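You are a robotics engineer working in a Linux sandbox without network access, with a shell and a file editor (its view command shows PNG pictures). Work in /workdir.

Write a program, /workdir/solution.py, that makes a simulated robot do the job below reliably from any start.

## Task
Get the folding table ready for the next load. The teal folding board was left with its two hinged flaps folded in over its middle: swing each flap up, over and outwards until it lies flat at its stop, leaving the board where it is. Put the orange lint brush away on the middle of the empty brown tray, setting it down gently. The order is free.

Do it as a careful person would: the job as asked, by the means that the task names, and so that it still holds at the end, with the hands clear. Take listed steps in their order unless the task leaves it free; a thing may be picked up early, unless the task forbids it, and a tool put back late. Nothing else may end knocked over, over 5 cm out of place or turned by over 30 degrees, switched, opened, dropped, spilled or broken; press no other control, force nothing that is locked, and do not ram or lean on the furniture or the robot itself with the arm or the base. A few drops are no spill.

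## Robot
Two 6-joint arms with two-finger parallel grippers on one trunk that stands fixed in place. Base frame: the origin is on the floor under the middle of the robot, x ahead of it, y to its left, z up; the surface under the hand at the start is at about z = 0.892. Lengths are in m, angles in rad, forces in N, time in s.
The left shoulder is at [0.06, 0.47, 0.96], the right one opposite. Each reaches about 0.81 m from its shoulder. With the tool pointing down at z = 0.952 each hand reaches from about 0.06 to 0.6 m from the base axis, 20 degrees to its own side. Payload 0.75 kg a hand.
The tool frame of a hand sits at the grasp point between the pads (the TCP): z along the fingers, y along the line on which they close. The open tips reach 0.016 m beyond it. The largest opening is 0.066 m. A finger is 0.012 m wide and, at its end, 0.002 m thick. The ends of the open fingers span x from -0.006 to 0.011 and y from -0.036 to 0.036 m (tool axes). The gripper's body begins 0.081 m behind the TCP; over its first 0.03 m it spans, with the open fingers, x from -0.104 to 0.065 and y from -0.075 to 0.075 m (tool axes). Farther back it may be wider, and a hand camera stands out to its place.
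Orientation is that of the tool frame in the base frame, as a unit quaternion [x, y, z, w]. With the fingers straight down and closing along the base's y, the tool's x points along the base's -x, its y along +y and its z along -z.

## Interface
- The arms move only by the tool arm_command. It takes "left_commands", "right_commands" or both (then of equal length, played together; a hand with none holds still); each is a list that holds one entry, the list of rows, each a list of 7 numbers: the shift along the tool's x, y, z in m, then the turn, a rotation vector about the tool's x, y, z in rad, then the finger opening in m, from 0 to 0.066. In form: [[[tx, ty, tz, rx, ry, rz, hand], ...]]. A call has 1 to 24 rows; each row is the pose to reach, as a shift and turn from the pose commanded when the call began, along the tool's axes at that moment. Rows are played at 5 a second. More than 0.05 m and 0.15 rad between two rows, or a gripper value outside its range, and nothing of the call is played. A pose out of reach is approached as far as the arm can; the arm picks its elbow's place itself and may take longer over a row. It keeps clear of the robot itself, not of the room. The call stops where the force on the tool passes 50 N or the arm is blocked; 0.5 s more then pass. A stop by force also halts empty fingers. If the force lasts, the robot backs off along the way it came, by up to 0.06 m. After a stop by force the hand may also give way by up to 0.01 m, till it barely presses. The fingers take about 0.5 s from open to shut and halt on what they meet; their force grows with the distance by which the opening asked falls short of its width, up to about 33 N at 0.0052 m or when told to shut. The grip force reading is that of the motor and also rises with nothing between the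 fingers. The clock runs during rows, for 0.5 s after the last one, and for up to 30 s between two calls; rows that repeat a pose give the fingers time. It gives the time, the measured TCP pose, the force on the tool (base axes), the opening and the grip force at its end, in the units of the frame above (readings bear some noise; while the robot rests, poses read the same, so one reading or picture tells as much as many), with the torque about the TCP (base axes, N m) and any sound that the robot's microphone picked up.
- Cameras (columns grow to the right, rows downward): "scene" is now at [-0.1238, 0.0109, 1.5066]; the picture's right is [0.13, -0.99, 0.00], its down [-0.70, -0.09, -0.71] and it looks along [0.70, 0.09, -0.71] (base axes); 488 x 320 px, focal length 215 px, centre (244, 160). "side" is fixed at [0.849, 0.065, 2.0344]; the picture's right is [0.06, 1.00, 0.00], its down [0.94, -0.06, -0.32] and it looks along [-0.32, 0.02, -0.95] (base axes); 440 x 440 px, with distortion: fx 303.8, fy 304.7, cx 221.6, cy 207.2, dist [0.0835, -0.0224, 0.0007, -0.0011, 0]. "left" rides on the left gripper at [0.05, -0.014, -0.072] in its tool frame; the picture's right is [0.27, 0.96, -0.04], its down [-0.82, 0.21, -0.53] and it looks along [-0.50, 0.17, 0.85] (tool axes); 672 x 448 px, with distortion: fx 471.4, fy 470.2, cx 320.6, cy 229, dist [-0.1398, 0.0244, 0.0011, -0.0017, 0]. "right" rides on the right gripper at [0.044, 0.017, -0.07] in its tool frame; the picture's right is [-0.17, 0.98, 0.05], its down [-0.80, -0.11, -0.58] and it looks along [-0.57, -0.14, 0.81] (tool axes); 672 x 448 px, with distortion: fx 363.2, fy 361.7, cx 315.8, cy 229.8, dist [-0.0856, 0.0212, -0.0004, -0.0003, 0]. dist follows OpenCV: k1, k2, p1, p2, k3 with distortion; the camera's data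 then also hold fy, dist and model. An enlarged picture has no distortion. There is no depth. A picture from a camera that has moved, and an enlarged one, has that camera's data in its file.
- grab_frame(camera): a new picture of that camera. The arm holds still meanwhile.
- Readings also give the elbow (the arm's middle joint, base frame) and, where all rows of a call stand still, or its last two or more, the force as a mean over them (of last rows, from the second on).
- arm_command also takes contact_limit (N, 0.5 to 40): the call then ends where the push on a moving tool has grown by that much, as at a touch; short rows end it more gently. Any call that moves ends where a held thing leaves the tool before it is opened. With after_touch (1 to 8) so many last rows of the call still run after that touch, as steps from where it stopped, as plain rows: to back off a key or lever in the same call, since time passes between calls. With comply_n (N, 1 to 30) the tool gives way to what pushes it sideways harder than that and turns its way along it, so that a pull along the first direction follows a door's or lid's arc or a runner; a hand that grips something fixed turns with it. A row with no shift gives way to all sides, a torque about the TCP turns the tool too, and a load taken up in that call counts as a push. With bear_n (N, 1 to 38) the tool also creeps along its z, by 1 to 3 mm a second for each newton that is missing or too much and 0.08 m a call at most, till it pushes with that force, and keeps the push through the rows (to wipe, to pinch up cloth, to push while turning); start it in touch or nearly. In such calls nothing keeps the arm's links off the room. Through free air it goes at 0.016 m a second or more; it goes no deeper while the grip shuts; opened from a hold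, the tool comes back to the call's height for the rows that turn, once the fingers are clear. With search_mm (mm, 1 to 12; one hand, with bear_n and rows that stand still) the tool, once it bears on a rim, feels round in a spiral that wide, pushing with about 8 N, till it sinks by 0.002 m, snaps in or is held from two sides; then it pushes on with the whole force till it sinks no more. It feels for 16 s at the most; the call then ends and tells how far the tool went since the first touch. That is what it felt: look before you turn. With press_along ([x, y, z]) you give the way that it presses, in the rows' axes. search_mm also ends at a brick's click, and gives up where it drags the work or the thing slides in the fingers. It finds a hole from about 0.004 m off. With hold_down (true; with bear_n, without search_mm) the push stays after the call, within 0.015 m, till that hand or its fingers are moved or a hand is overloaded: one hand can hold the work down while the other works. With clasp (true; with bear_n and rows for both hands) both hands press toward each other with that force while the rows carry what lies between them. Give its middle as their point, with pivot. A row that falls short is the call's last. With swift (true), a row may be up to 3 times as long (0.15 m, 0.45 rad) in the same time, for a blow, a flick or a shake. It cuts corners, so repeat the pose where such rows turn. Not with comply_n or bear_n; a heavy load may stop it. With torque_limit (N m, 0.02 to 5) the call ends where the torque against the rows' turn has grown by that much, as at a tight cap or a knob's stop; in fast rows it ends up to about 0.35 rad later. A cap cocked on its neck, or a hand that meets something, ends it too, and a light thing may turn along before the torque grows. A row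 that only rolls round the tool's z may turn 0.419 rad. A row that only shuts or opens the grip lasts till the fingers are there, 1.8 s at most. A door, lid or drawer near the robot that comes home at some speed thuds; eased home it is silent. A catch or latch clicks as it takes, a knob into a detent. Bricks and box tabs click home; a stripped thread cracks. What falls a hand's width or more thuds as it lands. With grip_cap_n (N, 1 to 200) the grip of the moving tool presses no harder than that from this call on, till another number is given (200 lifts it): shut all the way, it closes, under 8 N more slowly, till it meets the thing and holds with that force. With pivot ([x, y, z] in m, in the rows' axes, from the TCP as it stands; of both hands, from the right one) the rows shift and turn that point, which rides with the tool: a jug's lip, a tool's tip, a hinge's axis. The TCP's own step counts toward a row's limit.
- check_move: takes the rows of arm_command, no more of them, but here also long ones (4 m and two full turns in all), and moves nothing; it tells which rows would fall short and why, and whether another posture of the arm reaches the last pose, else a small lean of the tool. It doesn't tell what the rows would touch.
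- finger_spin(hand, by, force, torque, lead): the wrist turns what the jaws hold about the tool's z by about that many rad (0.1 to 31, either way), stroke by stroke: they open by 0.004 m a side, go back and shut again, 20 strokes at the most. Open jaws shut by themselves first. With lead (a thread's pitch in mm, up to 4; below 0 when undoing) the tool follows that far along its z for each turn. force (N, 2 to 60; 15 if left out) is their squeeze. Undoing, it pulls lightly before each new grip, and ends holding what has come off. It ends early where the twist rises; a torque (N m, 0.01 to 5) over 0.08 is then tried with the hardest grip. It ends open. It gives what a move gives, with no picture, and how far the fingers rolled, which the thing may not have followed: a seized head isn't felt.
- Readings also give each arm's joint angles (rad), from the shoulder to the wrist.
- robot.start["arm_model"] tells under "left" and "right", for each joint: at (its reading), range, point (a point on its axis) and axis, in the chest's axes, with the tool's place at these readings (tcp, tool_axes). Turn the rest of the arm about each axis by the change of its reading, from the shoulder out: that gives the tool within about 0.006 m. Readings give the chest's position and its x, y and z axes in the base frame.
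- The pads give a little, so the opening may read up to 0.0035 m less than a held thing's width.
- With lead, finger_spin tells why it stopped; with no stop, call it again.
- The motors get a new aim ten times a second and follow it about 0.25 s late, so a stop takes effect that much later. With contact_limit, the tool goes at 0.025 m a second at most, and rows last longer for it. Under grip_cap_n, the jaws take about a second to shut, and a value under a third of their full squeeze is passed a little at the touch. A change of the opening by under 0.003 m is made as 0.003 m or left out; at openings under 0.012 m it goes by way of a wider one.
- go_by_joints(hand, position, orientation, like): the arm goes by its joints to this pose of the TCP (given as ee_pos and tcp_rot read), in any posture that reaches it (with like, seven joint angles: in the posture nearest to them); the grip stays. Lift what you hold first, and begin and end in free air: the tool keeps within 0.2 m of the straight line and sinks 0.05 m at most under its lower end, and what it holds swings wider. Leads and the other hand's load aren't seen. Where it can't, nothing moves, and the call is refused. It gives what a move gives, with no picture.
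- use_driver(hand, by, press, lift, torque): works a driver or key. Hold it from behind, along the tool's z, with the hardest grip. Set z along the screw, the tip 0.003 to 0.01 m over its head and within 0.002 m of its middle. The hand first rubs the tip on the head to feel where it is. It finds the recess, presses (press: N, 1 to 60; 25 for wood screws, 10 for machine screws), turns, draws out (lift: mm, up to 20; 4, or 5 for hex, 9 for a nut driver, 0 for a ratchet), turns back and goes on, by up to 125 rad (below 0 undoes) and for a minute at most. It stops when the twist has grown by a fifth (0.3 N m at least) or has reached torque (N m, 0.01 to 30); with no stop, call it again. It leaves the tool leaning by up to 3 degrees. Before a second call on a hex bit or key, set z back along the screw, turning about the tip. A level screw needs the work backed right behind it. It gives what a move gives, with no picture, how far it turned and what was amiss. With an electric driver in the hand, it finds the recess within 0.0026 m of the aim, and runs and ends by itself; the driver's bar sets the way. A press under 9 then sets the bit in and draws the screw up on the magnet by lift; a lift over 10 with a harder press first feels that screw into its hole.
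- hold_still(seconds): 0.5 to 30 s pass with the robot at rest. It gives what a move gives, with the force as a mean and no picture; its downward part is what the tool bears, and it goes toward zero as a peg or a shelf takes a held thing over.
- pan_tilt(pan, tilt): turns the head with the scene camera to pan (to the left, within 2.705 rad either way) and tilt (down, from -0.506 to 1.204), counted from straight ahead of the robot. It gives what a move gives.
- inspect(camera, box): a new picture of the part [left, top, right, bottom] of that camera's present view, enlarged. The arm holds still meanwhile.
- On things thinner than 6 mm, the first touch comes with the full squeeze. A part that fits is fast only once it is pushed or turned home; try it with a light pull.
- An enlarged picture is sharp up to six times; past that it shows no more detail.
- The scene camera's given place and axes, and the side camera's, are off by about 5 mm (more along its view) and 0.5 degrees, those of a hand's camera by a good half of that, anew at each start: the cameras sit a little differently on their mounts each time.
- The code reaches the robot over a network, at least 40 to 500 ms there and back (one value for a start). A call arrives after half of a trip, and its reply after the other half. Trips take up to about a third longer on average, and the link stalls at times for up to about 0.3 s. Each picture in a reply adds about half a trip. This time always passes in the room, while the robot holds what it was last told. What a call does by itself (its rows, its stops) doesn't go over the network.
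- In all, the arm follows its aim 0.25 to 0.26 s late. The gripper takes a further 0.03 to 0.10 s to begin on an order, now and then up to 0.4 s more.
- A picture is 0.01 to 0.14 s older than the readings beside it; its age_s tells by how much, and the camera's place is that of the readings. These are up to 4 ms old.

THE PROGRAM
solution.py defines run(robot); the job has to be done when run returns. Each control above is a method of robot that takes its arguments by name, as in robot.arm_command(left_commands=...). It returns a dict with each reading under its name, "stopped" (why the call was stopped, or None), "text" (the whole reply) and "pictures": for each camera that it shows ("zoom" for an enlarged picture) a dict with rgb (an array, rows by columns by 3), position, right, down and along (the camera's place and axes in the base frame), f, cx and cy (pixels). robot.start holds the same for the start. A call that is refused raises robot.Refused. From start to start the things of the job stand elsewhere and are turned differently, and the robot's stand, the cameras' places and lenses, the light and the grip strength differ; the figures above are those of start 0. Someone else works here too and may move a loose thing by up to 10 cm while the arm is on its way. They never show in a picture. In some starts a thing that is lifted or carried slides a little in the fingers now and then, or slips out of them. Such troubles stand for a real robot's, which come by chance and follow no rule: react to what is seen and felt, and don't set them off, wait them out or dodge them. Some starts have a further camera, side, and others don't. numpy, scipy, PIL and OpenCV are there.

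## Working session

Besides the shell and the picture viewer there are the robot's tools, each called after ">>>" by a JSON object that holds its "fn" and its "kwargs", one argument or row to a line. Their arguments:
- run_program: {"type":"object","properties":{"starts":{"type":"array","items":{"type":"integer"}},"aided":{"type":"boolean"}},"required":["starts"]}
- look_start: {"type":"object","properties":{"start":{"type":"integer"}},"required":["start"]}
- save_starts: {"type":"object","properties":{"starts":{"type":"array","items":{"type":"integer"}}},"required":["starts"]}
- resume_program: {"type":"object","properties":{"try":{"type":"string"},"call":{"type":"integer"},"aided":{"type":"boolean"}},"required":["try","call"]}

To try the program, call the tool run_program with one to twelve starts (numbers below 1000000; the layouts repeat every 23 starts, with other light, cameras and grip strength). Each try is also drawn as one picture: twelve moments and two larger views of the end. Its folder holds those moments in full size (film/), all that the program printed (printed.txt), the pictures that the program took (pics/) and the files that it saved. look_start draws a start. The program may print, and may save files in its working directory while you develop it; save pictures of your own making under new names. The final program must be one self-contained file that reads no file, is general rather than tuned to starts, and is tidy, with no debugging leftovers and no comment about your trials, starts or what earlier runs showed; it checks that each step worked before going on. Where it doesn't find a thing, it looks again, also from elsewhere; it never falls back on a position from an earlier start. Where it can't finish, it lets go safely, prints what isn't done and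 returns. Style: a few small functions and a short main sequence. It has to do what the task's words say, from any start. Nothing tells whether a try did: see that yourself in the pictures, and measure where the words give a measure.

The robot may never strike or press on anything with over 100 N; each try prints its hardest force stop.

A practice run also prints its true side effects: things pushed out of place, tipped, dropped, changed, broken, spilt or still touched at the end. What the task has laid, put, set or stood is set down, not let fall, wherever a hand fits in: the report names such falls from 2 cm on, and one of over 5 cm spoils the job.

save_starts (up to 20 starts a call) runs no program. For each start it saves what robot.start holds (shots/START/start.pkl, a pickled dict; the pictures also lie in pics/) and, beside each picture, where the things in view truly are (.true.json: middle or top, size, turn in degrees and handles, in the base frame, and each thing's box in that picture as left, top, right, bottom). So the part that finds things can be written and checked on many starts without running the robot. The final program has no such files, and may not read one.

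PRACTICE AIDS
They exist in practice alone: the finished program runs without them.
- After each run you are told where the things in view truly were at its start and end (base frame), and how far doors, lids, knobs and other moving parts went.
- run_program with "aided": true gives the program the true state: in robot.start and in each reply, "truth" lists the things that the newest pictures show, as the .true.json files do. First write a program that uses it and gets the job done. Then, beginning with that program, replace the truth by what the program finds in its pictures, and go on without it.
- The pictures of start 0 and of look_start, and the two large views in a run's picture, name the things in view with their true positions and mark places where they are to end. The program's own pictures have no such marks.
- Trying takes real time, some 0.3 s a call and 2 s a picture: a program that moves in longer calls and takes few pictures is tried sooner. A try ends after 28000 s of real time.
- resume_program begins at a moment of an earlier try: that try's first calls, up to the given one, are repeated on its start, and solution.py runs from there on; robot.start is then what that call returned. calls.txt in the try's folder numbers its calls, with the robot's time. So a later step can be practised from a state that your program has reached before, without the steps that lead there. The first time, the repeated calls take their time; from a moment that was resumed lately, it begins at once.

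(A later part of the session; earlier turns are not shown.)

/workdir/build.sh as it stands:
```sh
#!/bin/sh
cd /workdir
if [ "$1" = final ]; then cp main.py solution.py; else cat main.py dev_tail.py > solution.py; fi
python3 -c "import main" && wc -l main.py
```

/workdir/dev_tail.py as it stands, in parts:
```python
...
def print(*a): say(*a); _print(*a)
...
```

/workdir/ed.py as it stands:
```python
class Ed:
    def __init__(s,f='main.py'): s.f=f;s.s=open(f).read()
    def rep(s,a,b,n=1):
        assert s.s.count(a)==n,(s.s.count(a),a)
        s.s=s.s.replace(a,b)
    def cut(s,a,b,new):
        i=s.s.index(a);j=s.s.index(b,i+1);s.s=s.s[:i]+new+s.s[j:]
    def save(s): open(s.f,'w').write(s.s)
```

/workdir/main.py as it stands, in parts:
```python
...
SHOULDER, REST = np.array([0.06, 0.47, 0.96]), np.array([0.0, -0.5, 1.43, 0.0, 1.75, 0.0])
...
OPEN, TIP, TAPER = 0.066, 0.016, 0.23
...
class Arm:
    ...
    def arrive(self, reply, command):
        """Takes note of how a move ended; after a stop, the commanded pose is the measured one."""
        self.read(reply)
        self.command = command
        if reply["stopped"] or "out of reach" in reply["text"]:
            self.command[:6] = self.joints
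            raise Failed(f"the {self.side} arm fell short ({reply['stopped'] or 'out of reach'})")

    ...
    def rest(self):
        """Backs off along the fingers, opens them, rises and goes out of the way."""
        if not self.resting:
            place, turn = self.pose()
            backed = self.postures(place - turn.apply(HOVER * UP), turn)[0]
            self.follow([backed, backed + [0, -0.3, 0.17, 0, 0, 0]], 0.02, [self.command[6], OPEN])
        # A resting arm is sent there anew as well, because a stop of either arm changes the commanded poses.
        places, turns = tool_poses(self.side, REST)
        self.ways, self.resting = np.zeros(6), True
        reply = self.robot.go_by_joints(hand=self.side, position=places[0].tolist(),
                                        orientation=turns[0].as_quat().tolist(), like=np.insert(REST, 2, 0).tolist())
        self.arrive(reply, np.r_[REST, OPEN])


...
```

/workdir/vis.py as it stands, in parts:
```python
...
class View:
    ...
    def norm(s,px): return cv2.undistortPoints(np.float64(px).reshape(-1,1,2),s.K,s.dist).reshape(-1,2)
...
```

```bash
cd /workdir && python3 - <<'EOF'
from ed import Ed
e = Ed('main.py')
e.rep('''        self.ways, self.resting = np.zeros(6), True
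        reply = self.robot''', '''        reply = self.robot''')
e.rep('''        self.arrive(reply, np.r_[REST, OPEN])
''', '''        self.ways, self.resting = np.zeros(6), True
        self.arrive(reply, np.r_[REST, OPEN])
''')
e.save()
EOF
./build.sh final && sed -n 655,670p solution.py; awk 'length > 120' solution.py; cp main.py main_047.py
```

```text
954 main.py

    def rest(self):
        """Backs off along the fingers, opens them, rises and goes out of the way."""
        if not self.resting:
            place, turn = self.pose()
            backed = self.postures(place - turn.apply(HOVER * UP), turn)[0]
            self.follow([backed, backed + [0, -0.3, 0.17, 0, 0, 0]], 0.02, [self.command[6], OPEN])
        # A resting arm is sent there anew as well, because a stop of either arm changes the commanded poses.
        places, turns = tool_poses(self.side, REST)
        reply = self.robot.go_by_joints(hand=self.side, position=places[0].tolist(),
                                        orientation=turns[0].as_quat().tolist(), like=np.insert(REST, 2, 0).tolist())
        self.ways, self.resting = np.zeros(6), True
        self.arrive(reply, np.r_[REST, OPEN])


class Workplace:
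```

>>> {"fn": "run_program", "kwargs": {
  "starts": [684704,968127,556787,31414,882168,489240,814651,990181,262150,681499,507313,140926]
}}

```text
start 684704: the program ran to its end; ended at 317 s after 160 calls; force stops 0; side effects: none; picture: runs/047_start684704/film.png
truly, at the start (base frame, m): folding board right flap middle [0.814, -0.004, 0.881], turned to 140.8 degrees (shut 0.0, open 160.0); folding board left flap middle [0.821, 0.056, 0.866], turned to 160.0 degrees (shut 0.0, open 160.0); lint brush middle [0.516, 0.093, 0.847], turned -3.0 degrees; amenity tray middle [0.386, -0.266, 0.836], turned 62.0 degrees; sock pair middle [0.468, 0.228, 0.838]; room key card middle [0.546, -0.235, 0.83], turned -105.0 degrees; sock pair middle [0.488, 0.368, 0.838]; room key card middle [0.602, -0.313, 0.83], turned -40.0 degrees
truly, at the end (base frame, m): folding board right flap middle [0.812, -0.107, 0.832], turned to -0.0 degrees (shut 0.0, open 160.0); folding board left flap middle [0.837, 0.16, 0.832], turned to -0.0 degrees (shut 0.0, open 160.0); lint brush middle [0.388, -0.265, 0.852], turned 62.0 degrees; amenity tray middle [0.386, -0.266, 0.836], turned 62.0 degrees
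truly, parts that move: folding board right flap turns from 0 (shut) to 160 (open) degrees: 140.8 at the start, -0 to 140.8 on the way, -0 at the end; folding board left flap turns from 0 (shut) to 160 (open) degrees: 160 at the start, -0 to 160 on the way, -0 at the end
Trouble: the brush is no longer where it was.

start 968127: the program ran to its end; ended at 257 s after 136 calls; force stops 0; side effects: none; picture: runs/047_start968127/film.png
truly, at the start (base frame, m): folding board right flap middle [0.827, 0.079, 0.932], turned to 140.8 degrees (shut 0.0, open 160.0); folding board left flap middle [0.828, 0.142, 0.916], turned to 160.0 degrees (shut 0.0, open 160.0); lint brush middle [0.513, 0.011, 0.895], turned -137.0 degrees; amenity tray middle [0.447, -0.231, 0.884], turned -88.0 degrees; sock pair middle [0.436, 0.289, 0.887]; sock pair middle [0.443, 0.439, 0.887]; room key card middle [0.573, -0.162, 0.878], turned -83.0 degrees
truly, at the end (base frame, m): folding board right flap middle [0.827, -0.024, 0.881], turned to -0.0 degrees (shut 0.0, open 160.0); folding board left flap middle [0.832, 0.255, 0.881], turned to -0.0 degrees (shut 0.0, open 160.0); lint brush middle [0.453, -0.235, 0.898], turned -89.0 degrees; amenity tray middle [0.447, -0.231, 0.884], turned -88.0 degrees; sock pair middle [0.443, 0.439, 0.887]; sock pair middle [0.436, 0.289, 0.887]
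truly, parts that move: folding board right flap turns from 0 (shut) to 160 (open) degrees: 140.8 at the start, -0 to 140.8 on the way, -0 at the end; folding board left flap turns from 0 (shut) to 160 (open) degrees: 160 at the start, -0 to 160 on the way, -0 at the end

start 556787: the program ran to its end; ended at 213 s after 119 calls; force stops 0; side effects: none; picture: runs/047_start556787/film.png
truly, at the start (base frame, m): folding board right flap middle [0.804, -0.463, 0.985], turned to 140.8 degrees (shut 0.0, open 160.0); folding board left flap middle [0.809, -0.391, 0.967], turned to 160.0 degrees (shut 0.0, open 160.0); lint brush middle [0.406, -0.514, 0.941], turned -128.0 degrees; amenity tray middle [0.416, -0.763, 0.93], turned -104.0 degrees; sock pair middle [0.411, -0.217, 0.933]; sock pair middle [0.428, -0.061, 0.933]; face cloth middle [0.49, 0.205, 0.926], its own corners [[0.643, 0.065, 0.926], [0.632, 0.342, 0.926], [0.35, 0.337, 0.929], [0.361, 0.06, 0.926]], 100% lying open
truly, at the end (base frame, m): folding board right flap middle [0.794, -0.57, 0.927], turned to -0.0 degrees (shut 0.0, open 160.0); folding board left flap middle [0.828, -0.253, 0.927], turned to -0.0 degrees (shut 0.0, open 160.0); lint brush middle [0.419, -0.765, 0.945], turned -104.0 degrees; amenity tray middle [0.417, -0.764, 0.93], turned -104.0 degrees; sock pair middle [0.409, -0.218, 0.933]
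truly, parts that move: folding board right flap turns from 0 (shut) to 160 (open) degrees: 140.8 at the start, -0 to 140.8 on the way, -0 at the end; folding board left flap turns from 0 (shut) to 160 (open) degrees: 160 at the start, -0 to 160 on the way, -0 at the end

start 31414: the program ran to its end; ended at 337 s after 175 calls; force stops 0; side effects: none; picture: runs/047_start31414/film.png
truly, at the start (base frame, m): folding board right flap middle [0.837, 0.045, 0.881], turned to 140.8 degrees (shut 0.0, open 160.0); folding board left flap middle [0.844, 0.106, 0.866], turned to 160.0 degrees (shut 0.0, open 160.0); lint brush middle [0.471, 0.151, 0.846], turned 157.0 degrees; amenity tray middle [0.389, -0.246, 0.835], turned -151.0 degrees; sock pair middle [0.489, 0.274, 0.837]; sock pair middle [0.507, 0.414, 0.837]; room key card middle [0.618, -0.212, 0.829], turned -111.0 degrees; dosing cup middle [0.691, -0.142, 0.865], turned 100.0 degrees; room key card middle [0.648, -0.315, 0.829], turned -88.0 degrees
truly, at the end (base frame, m): folding board right flap middle [0.829, -0.056, 0.832], turned to -0.0 degrees (shut 0.0, open 160.0); folding board left flap middle [0.854, 0.213, 0.832], turned to -0.0 degrees (shut 0.0, open 160.0); lint brush middle [0.39, -0.246, 0.85], turned -151.0 degrees; amenity tray middle [0.389, -0.246, 0.835], turned -151.0 degrees
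truly, parts that move: folding board right flap turns from 0 (shut) to 160 (open) degrees: 140.8 at the start, -0 to 140.8 on the way, -0 at the end; folding board left flap turns from 0 (shut) to 160 (open) degrees: 160 at the start, -0 to 160 on the way, -0 at the end
Trouble: the brush is no longer where it was.

start 882168: the program ran to its end; ended at 199 s after 117 calls; force stops 0; side effects: none; picture: runs/047_start882168/film.png
truly, at the start (base frame, m): folding board right flap middle [0.804, -0.463, 0.985], turned to 140.8 degrees (shut 0.0, open 160.0); folding board left flap middle [0.809, -0.391, 0.967], turned to 160.0 degrees (shut 0.0, open 160.0); lint brush middle [0.406, -0.514, 0.941], turned -128.0 degrees; amenity tray middle [0.416, -0.763, 0.93], turned -104.0 degrees; sock pair middle [0.411, -0.217, 0.933]; sock pair middle [0.428, -0.061, 0.933]; face cloth middle [0.49, 0.205, 0.926], its own corners [[0.643, 0.065, 0.926], [0.632, 0.342, 0.926], [0.35, 0.337, 0.929], [0.361, 0.06, 0.926]], 100% lying open
truly, at the end (base frame, m): folding board right flap middle [0.794, -0.575, 0.927], turned to -0.0 degrees (shut 0.0, open 160.0); folding board left flap middle [0.823, -0.258, 0.927], turned to -0.0 degrees (shut 0.0, open 160.0); lint brush middle [0.418, -0.767, 0.945], turned -104.0 degrees; amenity tray middle [0.416, -0.764, 0.93], turned -104.0 degrees; sock pair middle [0.393, -0.225, 0.933]
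truly, parts that move: folding board right flap turns from 0 (shut) to 160 (open) degrees: 140.8 at the start, -0 to 140.8 on the way, -0 at the end; folding board left flap turns from 0 (shut) to 160 (open) degrees: 160 at the start, -0 to 160 on the way, -0 at the end

start 489240: the program ran to its end; ended at 269 s after 136 calls; force stops 0; side effects: none; picture: runs/047_start489240/film.png
truly, at the start (base frame, m): folding board right flap middle [0.772, 0.065, 0.89], turned to 140.8 degrees (shut 0.0, open 160.0); folding board left flap middle [0.771, 0.13, 0.874], turned to 160.0 degrees (shut 0.0, open 160.0); lint brush middle [0.369, -0.011, 0.851], turned 179.0 degrees; amenity tray middle [0.362, -0.243, 0.841], turned 129.0 degrees; sock pair middle [0.397, 0.255, 0.844]; sock pair middle [0.399, 0.397, 0.844]; room key card middle [0.568, -0.156, 0.835], turned -81.0 degrees; room key card middle [0.536, -0.31, 0.835], turned -92.0 degrees
truly, at the end (base frame, m): folding board right flap middle [0.78, -0.044, 0.838], turned to -0.0 degrees (shut 0.0, open 160.0); folding board left flap middle [0.77, 0.24, 0.838], turned to -0.0 degrees (shut 0.0, open 160.0); lint brush middle [0.368, -0.244, 0.855], turned 129.0 degrees; amenity tray middle [0.363, -0.242, 0.841], turned 129.0 degrees; sock pair middle [0.399, 0.397, 0.844]
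truly, parts that move: folding board right flap turns from 0 (shut) to 160 (open) degrees: 140.8 at the start, -0 to 140.8 on the way, -0 at the end; folding board left flap turns from 0 (shut) to 160 (open) degrees: 160 at the start, -0 to 160 on the way, -0 at the end

start 814651: the program ran to its end; ended at 277 s after 134 calls; force stops 0; side effects: none; picture: runs/047_start814651/film.png
truly, at the start (base frame, m): folding board right flap middle [0.799, 0.021, 0.861], turned to 140.8 degrees (shut 0.0, open 160.0); folding board left flap middle [0.799, 0.084, 0.844], turned to 160.0 degrees (shut 0.0, open 160.0); lint brush middle [0.395, 0.011, 0.824], turned -158.0 degrees; amenity tray middle [0.401, -0.274, 0.813], turned -162.0 degrees; sock pair middle [0.439, 0.214, 0.815]; sock pair middle [0.444, 0.352, 0.815]; room key card middle [0.585, -0.167, 0.807], turned -125.0 degrees; room key card middle [0.59, -0.376, 0.807], turned -108.0 degrees; dosing cup middle [0.704, -0.169, 0.838], turned 39.0 degrees
truly, at the end (base frame, m): folding board right flap middle [0.807, -0.081, 0.81], turned to -0.0 degrees (shut 0.0, open 160.0); folding board left flap middle [0.806, 0.198, 0.81], turned to -0.0 degrees (shut 0.0, open 160.0); lint brush middle [0.403, -0.275, 0.828], turned -163.0 degrees; amenity tray middle [0.401, -0.274, 0.813], turned -162.0 degrees
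truly, parts that move: folding board right flap turns from 0 (shut) to 160 (open) degrees: 140.8 at the start, -0 to 140.8 on the way, -0 at the end; folding board left flap turns from 0 (shut) to 160 (open) degrees: 160 at the start, -0 to 160 on the way, -0 at the end

start 990181: the program ran to its end; ended at 263 s after 135 calls; force stops 0; side effects: none; picture: runs/047_start990181/film.png
truly, at the start (base frame, m): folding board right flap middle [0.836, 0.084, 0.863], turned to 140.8 degrees (shut 0.0, open 160.0); folding board left flap middle [0.831, 0.147, 0.846], turned to 160.0 degrees (shut 0.0, open 160.0); lint brush middle [0.451, 0.069, 0.825], turned 49.0 degrees; amenity tray middle [0.475, -0.246, 0.814], turned 108.0 degrees; sock pair middle [0.459, 0.246, 0.816]; room key card middle [0.616, -0.201, 0.808], turned -126.0 degrees; sock pair middle [0.453, 0.384, 0.816]
truly, at the end (base frame, m): folding board right flap middle [0.846, -0.019, 0.811], turned to -0.0 degrees (shut 0.0, open 160.0); folding board left flap middle [0.825, 0.263, 0.811], turned to -0.0 degrees (shut 0.0, open 160.0); lint brush middle [0.48, -0.244, 0.829], turned -72.0 degrees; amenity tray middle [0.475, -0.246, 0.814], turned 108.0 degrees
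truly, parts that move: folding board right flap turns from 0 (shut) to 160 (open) degrees: 140.8 at the start, -0 to 140.8 on the way, -0 at the end; folding board left flap turns from 0 (shut) to 160 (open) degrees: 160 at the start, -0 to 160 on the way, -0 at the end

start 262150: the program ran to its end; ended at 307 s after 164 calls; force stops 0; side effects: none; picture: runs/047_start262150/film.png
truly, at the start (base frame, m): folding board right flap middle [0.837, 0.045, 0.881], turned to 140.8 degrees (shut 0.0, open 160.0); folding board left flap middle [0.844, 0.106, 0.866], turned to 160.0 degrees (shut 0.0, open 160.0); lint brush middle [0.471, 0.151, 0.846], turned 157.0 degrees; amenity tray middle [0.389, -0.246, 0.835], turned -151.0 degrees; sock pair middle [0.489, 0.274, 0.837]; sock pair middle [0.507, 0.414, 0.837]; room key card middle [0.618, -0.212, 0.829], turned -111.0 degrees
truly, at the end (base frame, m): folding board right flap middle [0.834, -0.06, 0.832], turned to -0.0 degrees (shut 0.0, open 160.0); folding board left flap middle [0.855, 0.21, 0.832], turned to -0.0 degrees (shut 0.0, open 160.0); lint brush middle [0.391, -0.24, 0.85], turned -152.0 degrees; amenity tray middle [0.391, -0.245, 0.835], turned -151.0 degrees
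truly, parts that move: folding board right flap turns from 0 (shut) to 160 (open) degrees: 140.8 at the start, -0 to 140.8 on the way, -0 at the end; folding board left flap turns from 0 (shut) to 160 (open) degrees: 160 at the start, -0 to 160 on the way, -0 at the end

start 681499: the program ran to its end; ended at 324 s after 149 calls; force stops 0; side effects: none; picture: runs/047_start681499/film.png
truly, at the start (base frame, m): folding board right flap middle [0.829, 0.035, 0.934], turned to 140.8 degrees (shut 0.0, open 160.0); folding board left flap middle [0.833, 0.104, 0.916], turned to 160.0 degrees (shut 0.0, open 160.0); lint brush middle [0.371, -0.16, 0.892], turned 8.0 degrees; amenity tray middle [0.367, -0.339, 0.881], turned -96.0 degrees; sock pair middle [0.446, 0.262, 0.883]; room key card middle [0.566, -0.214, 0.874], turned -89.0 degrees; sock pair middle [0.457, 0.412, 0.883]
truly, at the end (base frame, m): folding board right flap middle [0.825, -0.08, 0.878], turned to -0.0 degrees (shut 0.0, open 160.0); folding board left flap middle [0.84, 0.23, 0.878], turned to -0.0 degrees (shut 0.0, open 160.0); lint brush middle [0.373, -0.336, 0.896], turned 84.0 degrees; amenity tray middle [0.367, -0.339, 0.881], turned -96.0 degrees; sock pair middle [0.457, 0.412, 0.883]; sock pair middle [0.43, 0.256, 0.883]
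truly, parts that move: folding board right flap turns from 0 (shut) to 160 (open) degrees: 140.8 at the start, -0 to 140.8 on the way, -0 at the end; folding board left flap turns from 0 (shut) to 160 (open) degrees: 160 at the start, -0 to 160 on the way, -0 at the end

start 507313: the program ran to its end; ended at 265 s after 143 calls; force stops 0; side effects: none; picture: runs/047_start507313/film.png
truly, at the start (base frame, m): folding board right flap middle [0.805, 0.154, 0.865], turned to 140.8 degrees (shut 0.0, open 160.0); folding board left flap middle [0.797, 0.217, 0.849], turned to 160.0 degrees (shut 0.0, open 160.0); lint brush middle [0.461, 0.042, 0.829], turned -86.0 degrees; amenity tray middle [0.501, -0.253, 0.818], turned -16.0 degrees; sock pair middle [0.418, 0.3, 0.819]; sock pair middle [0.405, 0.439, 0.819]; room key card middle [0.592, -0.114, 0.811], turned -131.0 degrees
truly, at the end (base frame, m): folding board right flap middle [0.817, 0.047, 0.814], turned to -0.0 degrees (shut 0.0, open 160.0); folding board left flap middle [0.773, 0.324, 0.814], turned to -0.0 degrees (shut 0.0, open 160.0); lint brush middle [0.514, -0.272, 0.833], turned 168.0 degrees; amenity tray middle [0.506, -0.27, 0.818], turned -12.0 degrees; sock pair middle [0.405, 0.439, 0.819]
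truly, parts that move: folding board right flap turns from 0 (shut) to 160 (open) degrees: 140.8 at the start, -0 to 140.8 on the way, -0 at the end; folding board left flap turns from 0 (shut) to 160 (open) degrees: 160 at the start, -0 to 160 on the way, -0 at the end

start 140926: the program ran to its end; ended at 245 s after 130 calls; force stops 0; side effects: none; picture: runs/047_start140926/film.png
truly, at the start (base frame, m): folding board right flap middle [0.846, 0.353, 0.971], turned to 140.8 degrees (shut 0.0, open 160.0); folding board left flap middle [0.838, 0.427, 0.952], turned to 160.0 degrees (shut 0.0, open 160.0); lint brush middle [0.345, 0.308, 0.928], turned 165.0 degrees; amenity tray middle [0.518, 0.067, 0.916], turned -71.0 degrees; sock pair middle [0.414, 0.523, 0.918]; sock pair middle [0.401, 0.679, 0.918]
truly, at the end (base frame, m): folding board right flap middle [0.853, 0.244, 0.912], turned to -0.0 degrees (shut 0.0, open 160.0); folding board left flap middle [0.828, 0.569, 0.912], turned to -0.0 degrees (shut 0.0, open 160.0); lint brush middle [0.507, 0.073, 0.932], turned 115.0 degrees; amenity tray middle [0.505, 0.071, 0.916], turned -66.0 degrees; sock pair middle [0.414, 0.523, 0.918]; sock pair middle [0.387, 0.683, 0.918]
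truly, parts that move: folding board right flap turns from 0 (shut) to 160 (open) degrees: 140.8 at the start, -0 to 140.8 on the way, -0 at the end; folding board left flap turns from 0 (shut) to 160 (open) degrees: 160 at the start, -0 to 160 on the way, -0 at the end
Trouble: the brush is no longer where it was.
```

View /workdir/runs/047_start507313/film.png

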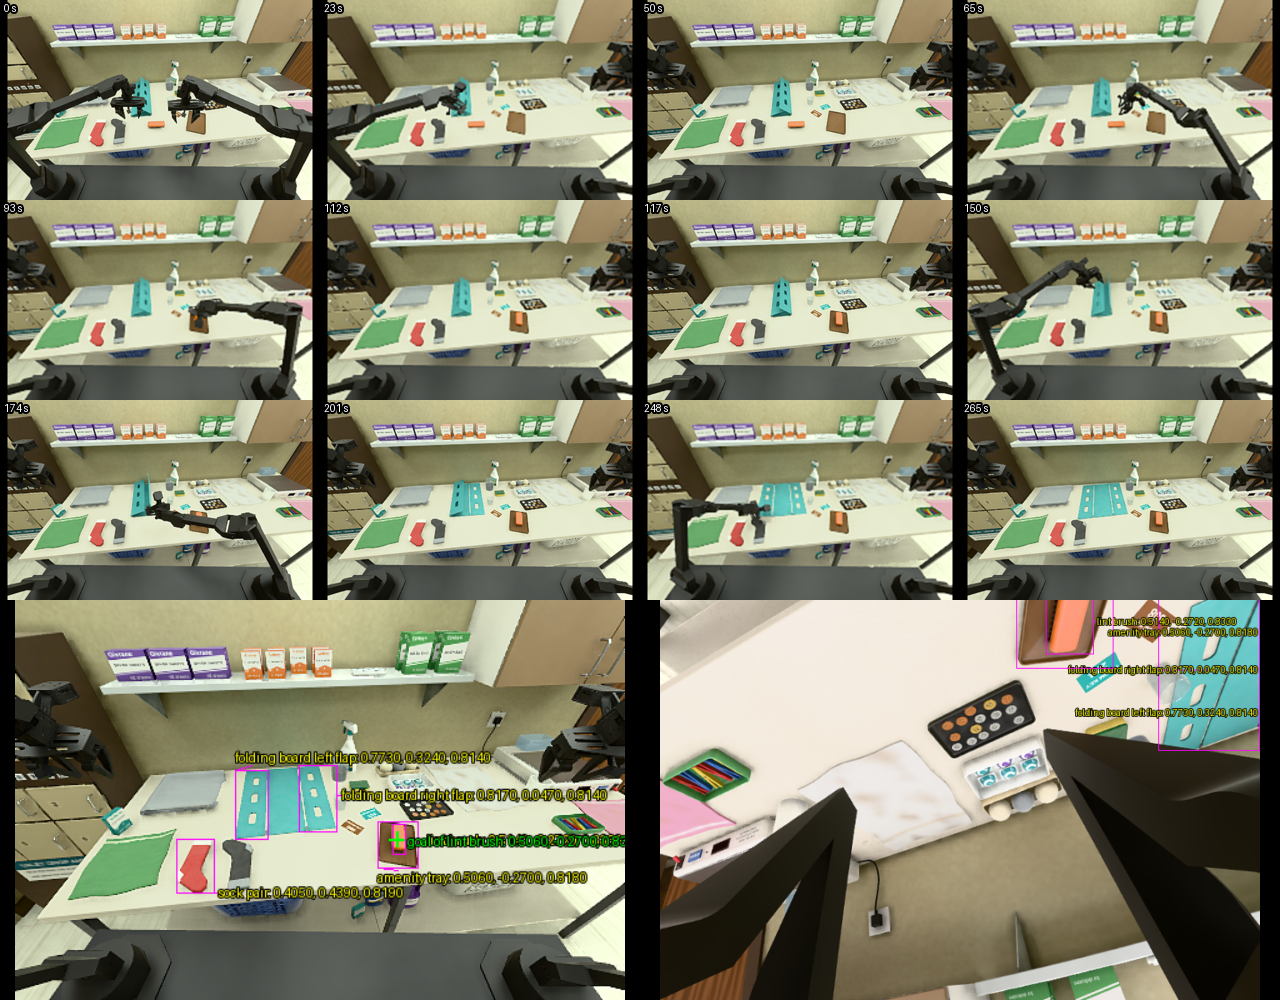

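```bash
cd /workdir && ls runs/047_start507313 runs/047_start507313/film; for d in runs/047_*; do echo "$d: $(grep -ci thud $d/calls.txt) $(cat $d/printed.txt | tr '\n' ' ')"; done; head -20 runs/047_start507313/calls.txt; python3 -c "
from PIL import Image
print(Image.open('runs/047_start507313/film.png').size)"
```

```text
runs/047_start507313:
calls.txt
film
film.png
pics
printed.txt
solution.py

runs/047_start507313/film:
00_0s.png
01_23s.png
02_50s.png
03_65s.png
04_93s.png
05_112s.png
06_117s.png
07_150s.png
08_174s.png
09_201s.png
10_248s.png
11_265s.png
runs/047_start140926: 0 Trouble: the brush is no longer where it was. 
runs/047_start262150: 0 
runs/047_start31414: 0 Trouble: the brush is no longer where it was. 
runs/047_start489240: 0 
runs/047_start507313: 0 
runs/047_start556787: 0 
runs/047_start681499: 0 
runs/047_start684704: 0 Trouble: the brush is no longer where it was. 
runs/047_start814651: 0 
runs/047_start882168: 0 
runs/047_start968127: 0 
runs/047_start990181: 0 
1 2.8 s arm_command
2 4.5 s go_by_joints
3 7.7 s arm_command
4 9.6 s go_by_joints
5 9.7 s grab_frame
6 10.3 s inspect
7 11.1 s inspect
8 14.2 s arm_command
9 17.4 s arm_command
10 17.4 s grab_frame
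11 20.1 s arm_command
12 20.1 s grab_frame
13 22.9 s arm_command
14 22.9 s grab_frame
15 25.7 s arm_command
16 27.5 s go_by_joints
17 32.7 s arm_command
18 37.6 s arm_command
19 37.7 s grab_frame
20 39.9 s arm_command
(1280, 1000)
```

```bash
cd /workdir && python3 - <<'EOF'
from PIL import Image, ImageDraw
import glob, numpy as np
S = [684704, 968127, 556787, 31414, 882168, 489240, 814651, 990181, 262150, 681499, 507313, 140926]
W, H = 610, 300
M = Image.new('RGB', (3 * W, 4 * H))
for i, s in enumerate(S):
    f = sorted(glob.glob(f'runs/047_start{s}/film/*.png'))[-1]
    im = Image.open(f).convert('RGB'); w, h = im.size
    im = im.crop((int(.14 * w), int(.27 * h), int(.86 * w), int(.81 * h))).resize((W, H), Image.LANCZOS)
    ImageDraw.Draw(im).text((4, 4), str(s), fill=(255, 255, 0))
    M.paste(im, (i % 3 * W, i // 3 * H))
M.save('v/ends047.png')
# brush vs tray, tray shift (from the true positions printed)
D = {684704: ((.388,-.265),(.386,-.266),(.386,-.266)), 968127: ((.453,-.235),(.447,-.231),(.447,-.231)), 556787: ((.419,-.765),(.417,-.764),(.416,-.763)),
31414: ((.39,-.246),(.389,-.246),(.389,-.246)), 882168: ((.418,-.767),(.416,-.764),(.416,-.763)), 489240: ((.368,-.244),(.363,-.242),(.362,-.243)),
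814651: ((.403,-.275),(.401,-.274),(.401,-.274)), 990181: ((.48,-.244),(.475,-.246),(.475,-.246)), 262150: ((.391,-.24),(.391,-.245),(.389,-.246)),
681499: ((.373,-.336),(.367,-.339),(.367,-.339)), 507313: ((.514,-.272),(.506,-.27),(.501,-.253)), 140926: ((.507,.073),(.505,.071),(.518,.067))}
for s, (b, t, t0) in D.items():
    print(s, 'brush off %.0f mm' % (1e3 * np.linalg.norm(np.subtract(b, t))), 'tray moved %.0f mm' % (1e3 * np.linalg.norm(np.subtract(t, t0))))
EOF
```

```text
684704 brush off 2 mm tray moved 0 mm
968127 brush off 7 mm tray moved 0 mm
556787 brush off 2 mm tray moved 1 mm
31414 brush off 1 mm tray moved 0 mm
882168 brush off 4 mm tray moved 1 mm
489240 brush off 5 mm tray moved 1 mm
814651 brush off 2 mm tray moved 0 mm
990181 brush off 5 mm tray moved 0 mm
262150 brush off 5 mm tray moved 2 mm
681499 brush off 7 mm tray moved 0 mm
507313 brush off 8 mm tray moved 18 mm
140926 brush off 3 mm tray moved 14 mm
```

View /workdir/v/ends047.png

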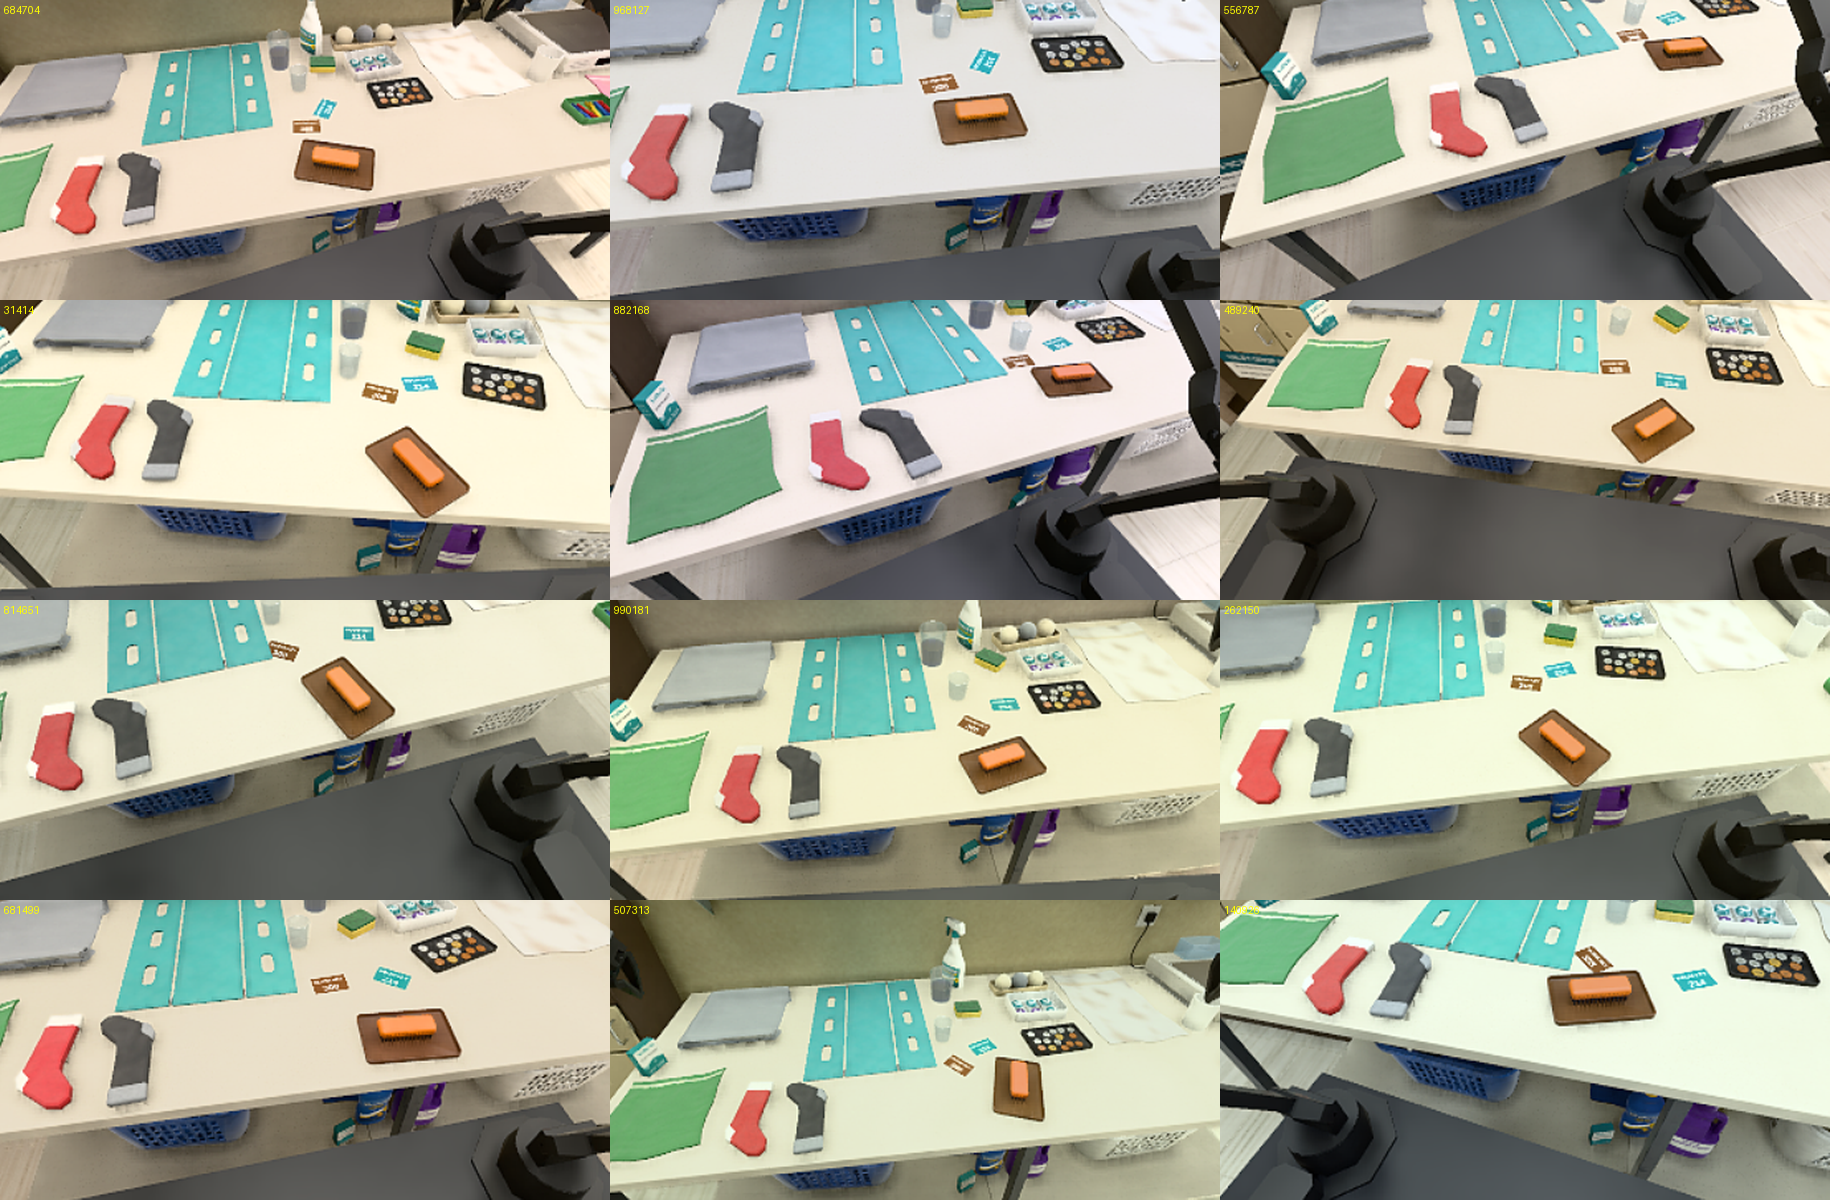

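```bash
cd /workdir && cmp solution.py runs/047_start140926/solution.py && echo "solution.py = the version just run"; grep -nE "open\(|pickle|truth|DEV|import |print\(" solution.py; grep -niE "#.*(start [0-9]|trial|run [0-9]|earlier)" solution.py; python3 -m pyflakes solution.py 2>&1 | head; wc -l solution.py
```

```text
solution.py = the version just run
8:import itertools
9:from dataclasses import dataclass, replace
11:import cv2
12:import numpy as np
13:from scipy.optimize import least_squares
14:from scipy.spatial import ConvexHull
15:from scipy.spatial.distance import cdist
16:from scipy.spatial.transform import Rotation
932:            print(f"Trouble: {trouble}.")
949:            print("Not done: the folding board has not stayed in its place.")
952:        print("Not done: the flaps of the folding board do not both lie flat.")
954:        print("Not done: the lint brush is not on the middle of the tray.")
python3.13: No module named pyflakes
954 solution.py
```

```bash
cd /workdir && cmp solution.py main.py && cmp solution.py runs/047_start140926/solution.py && echo unchanged; ls runs | tail -3; for s in 73519 395802 611447 208336 947713 156290 729054 483671 320965 865128 590842; do ls -d runs/*_start$s shots/$s 2>/dev/null; done; echo checked
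```

```text
unchanged
047_start882168
047_start968127
047_start990181
checked
```

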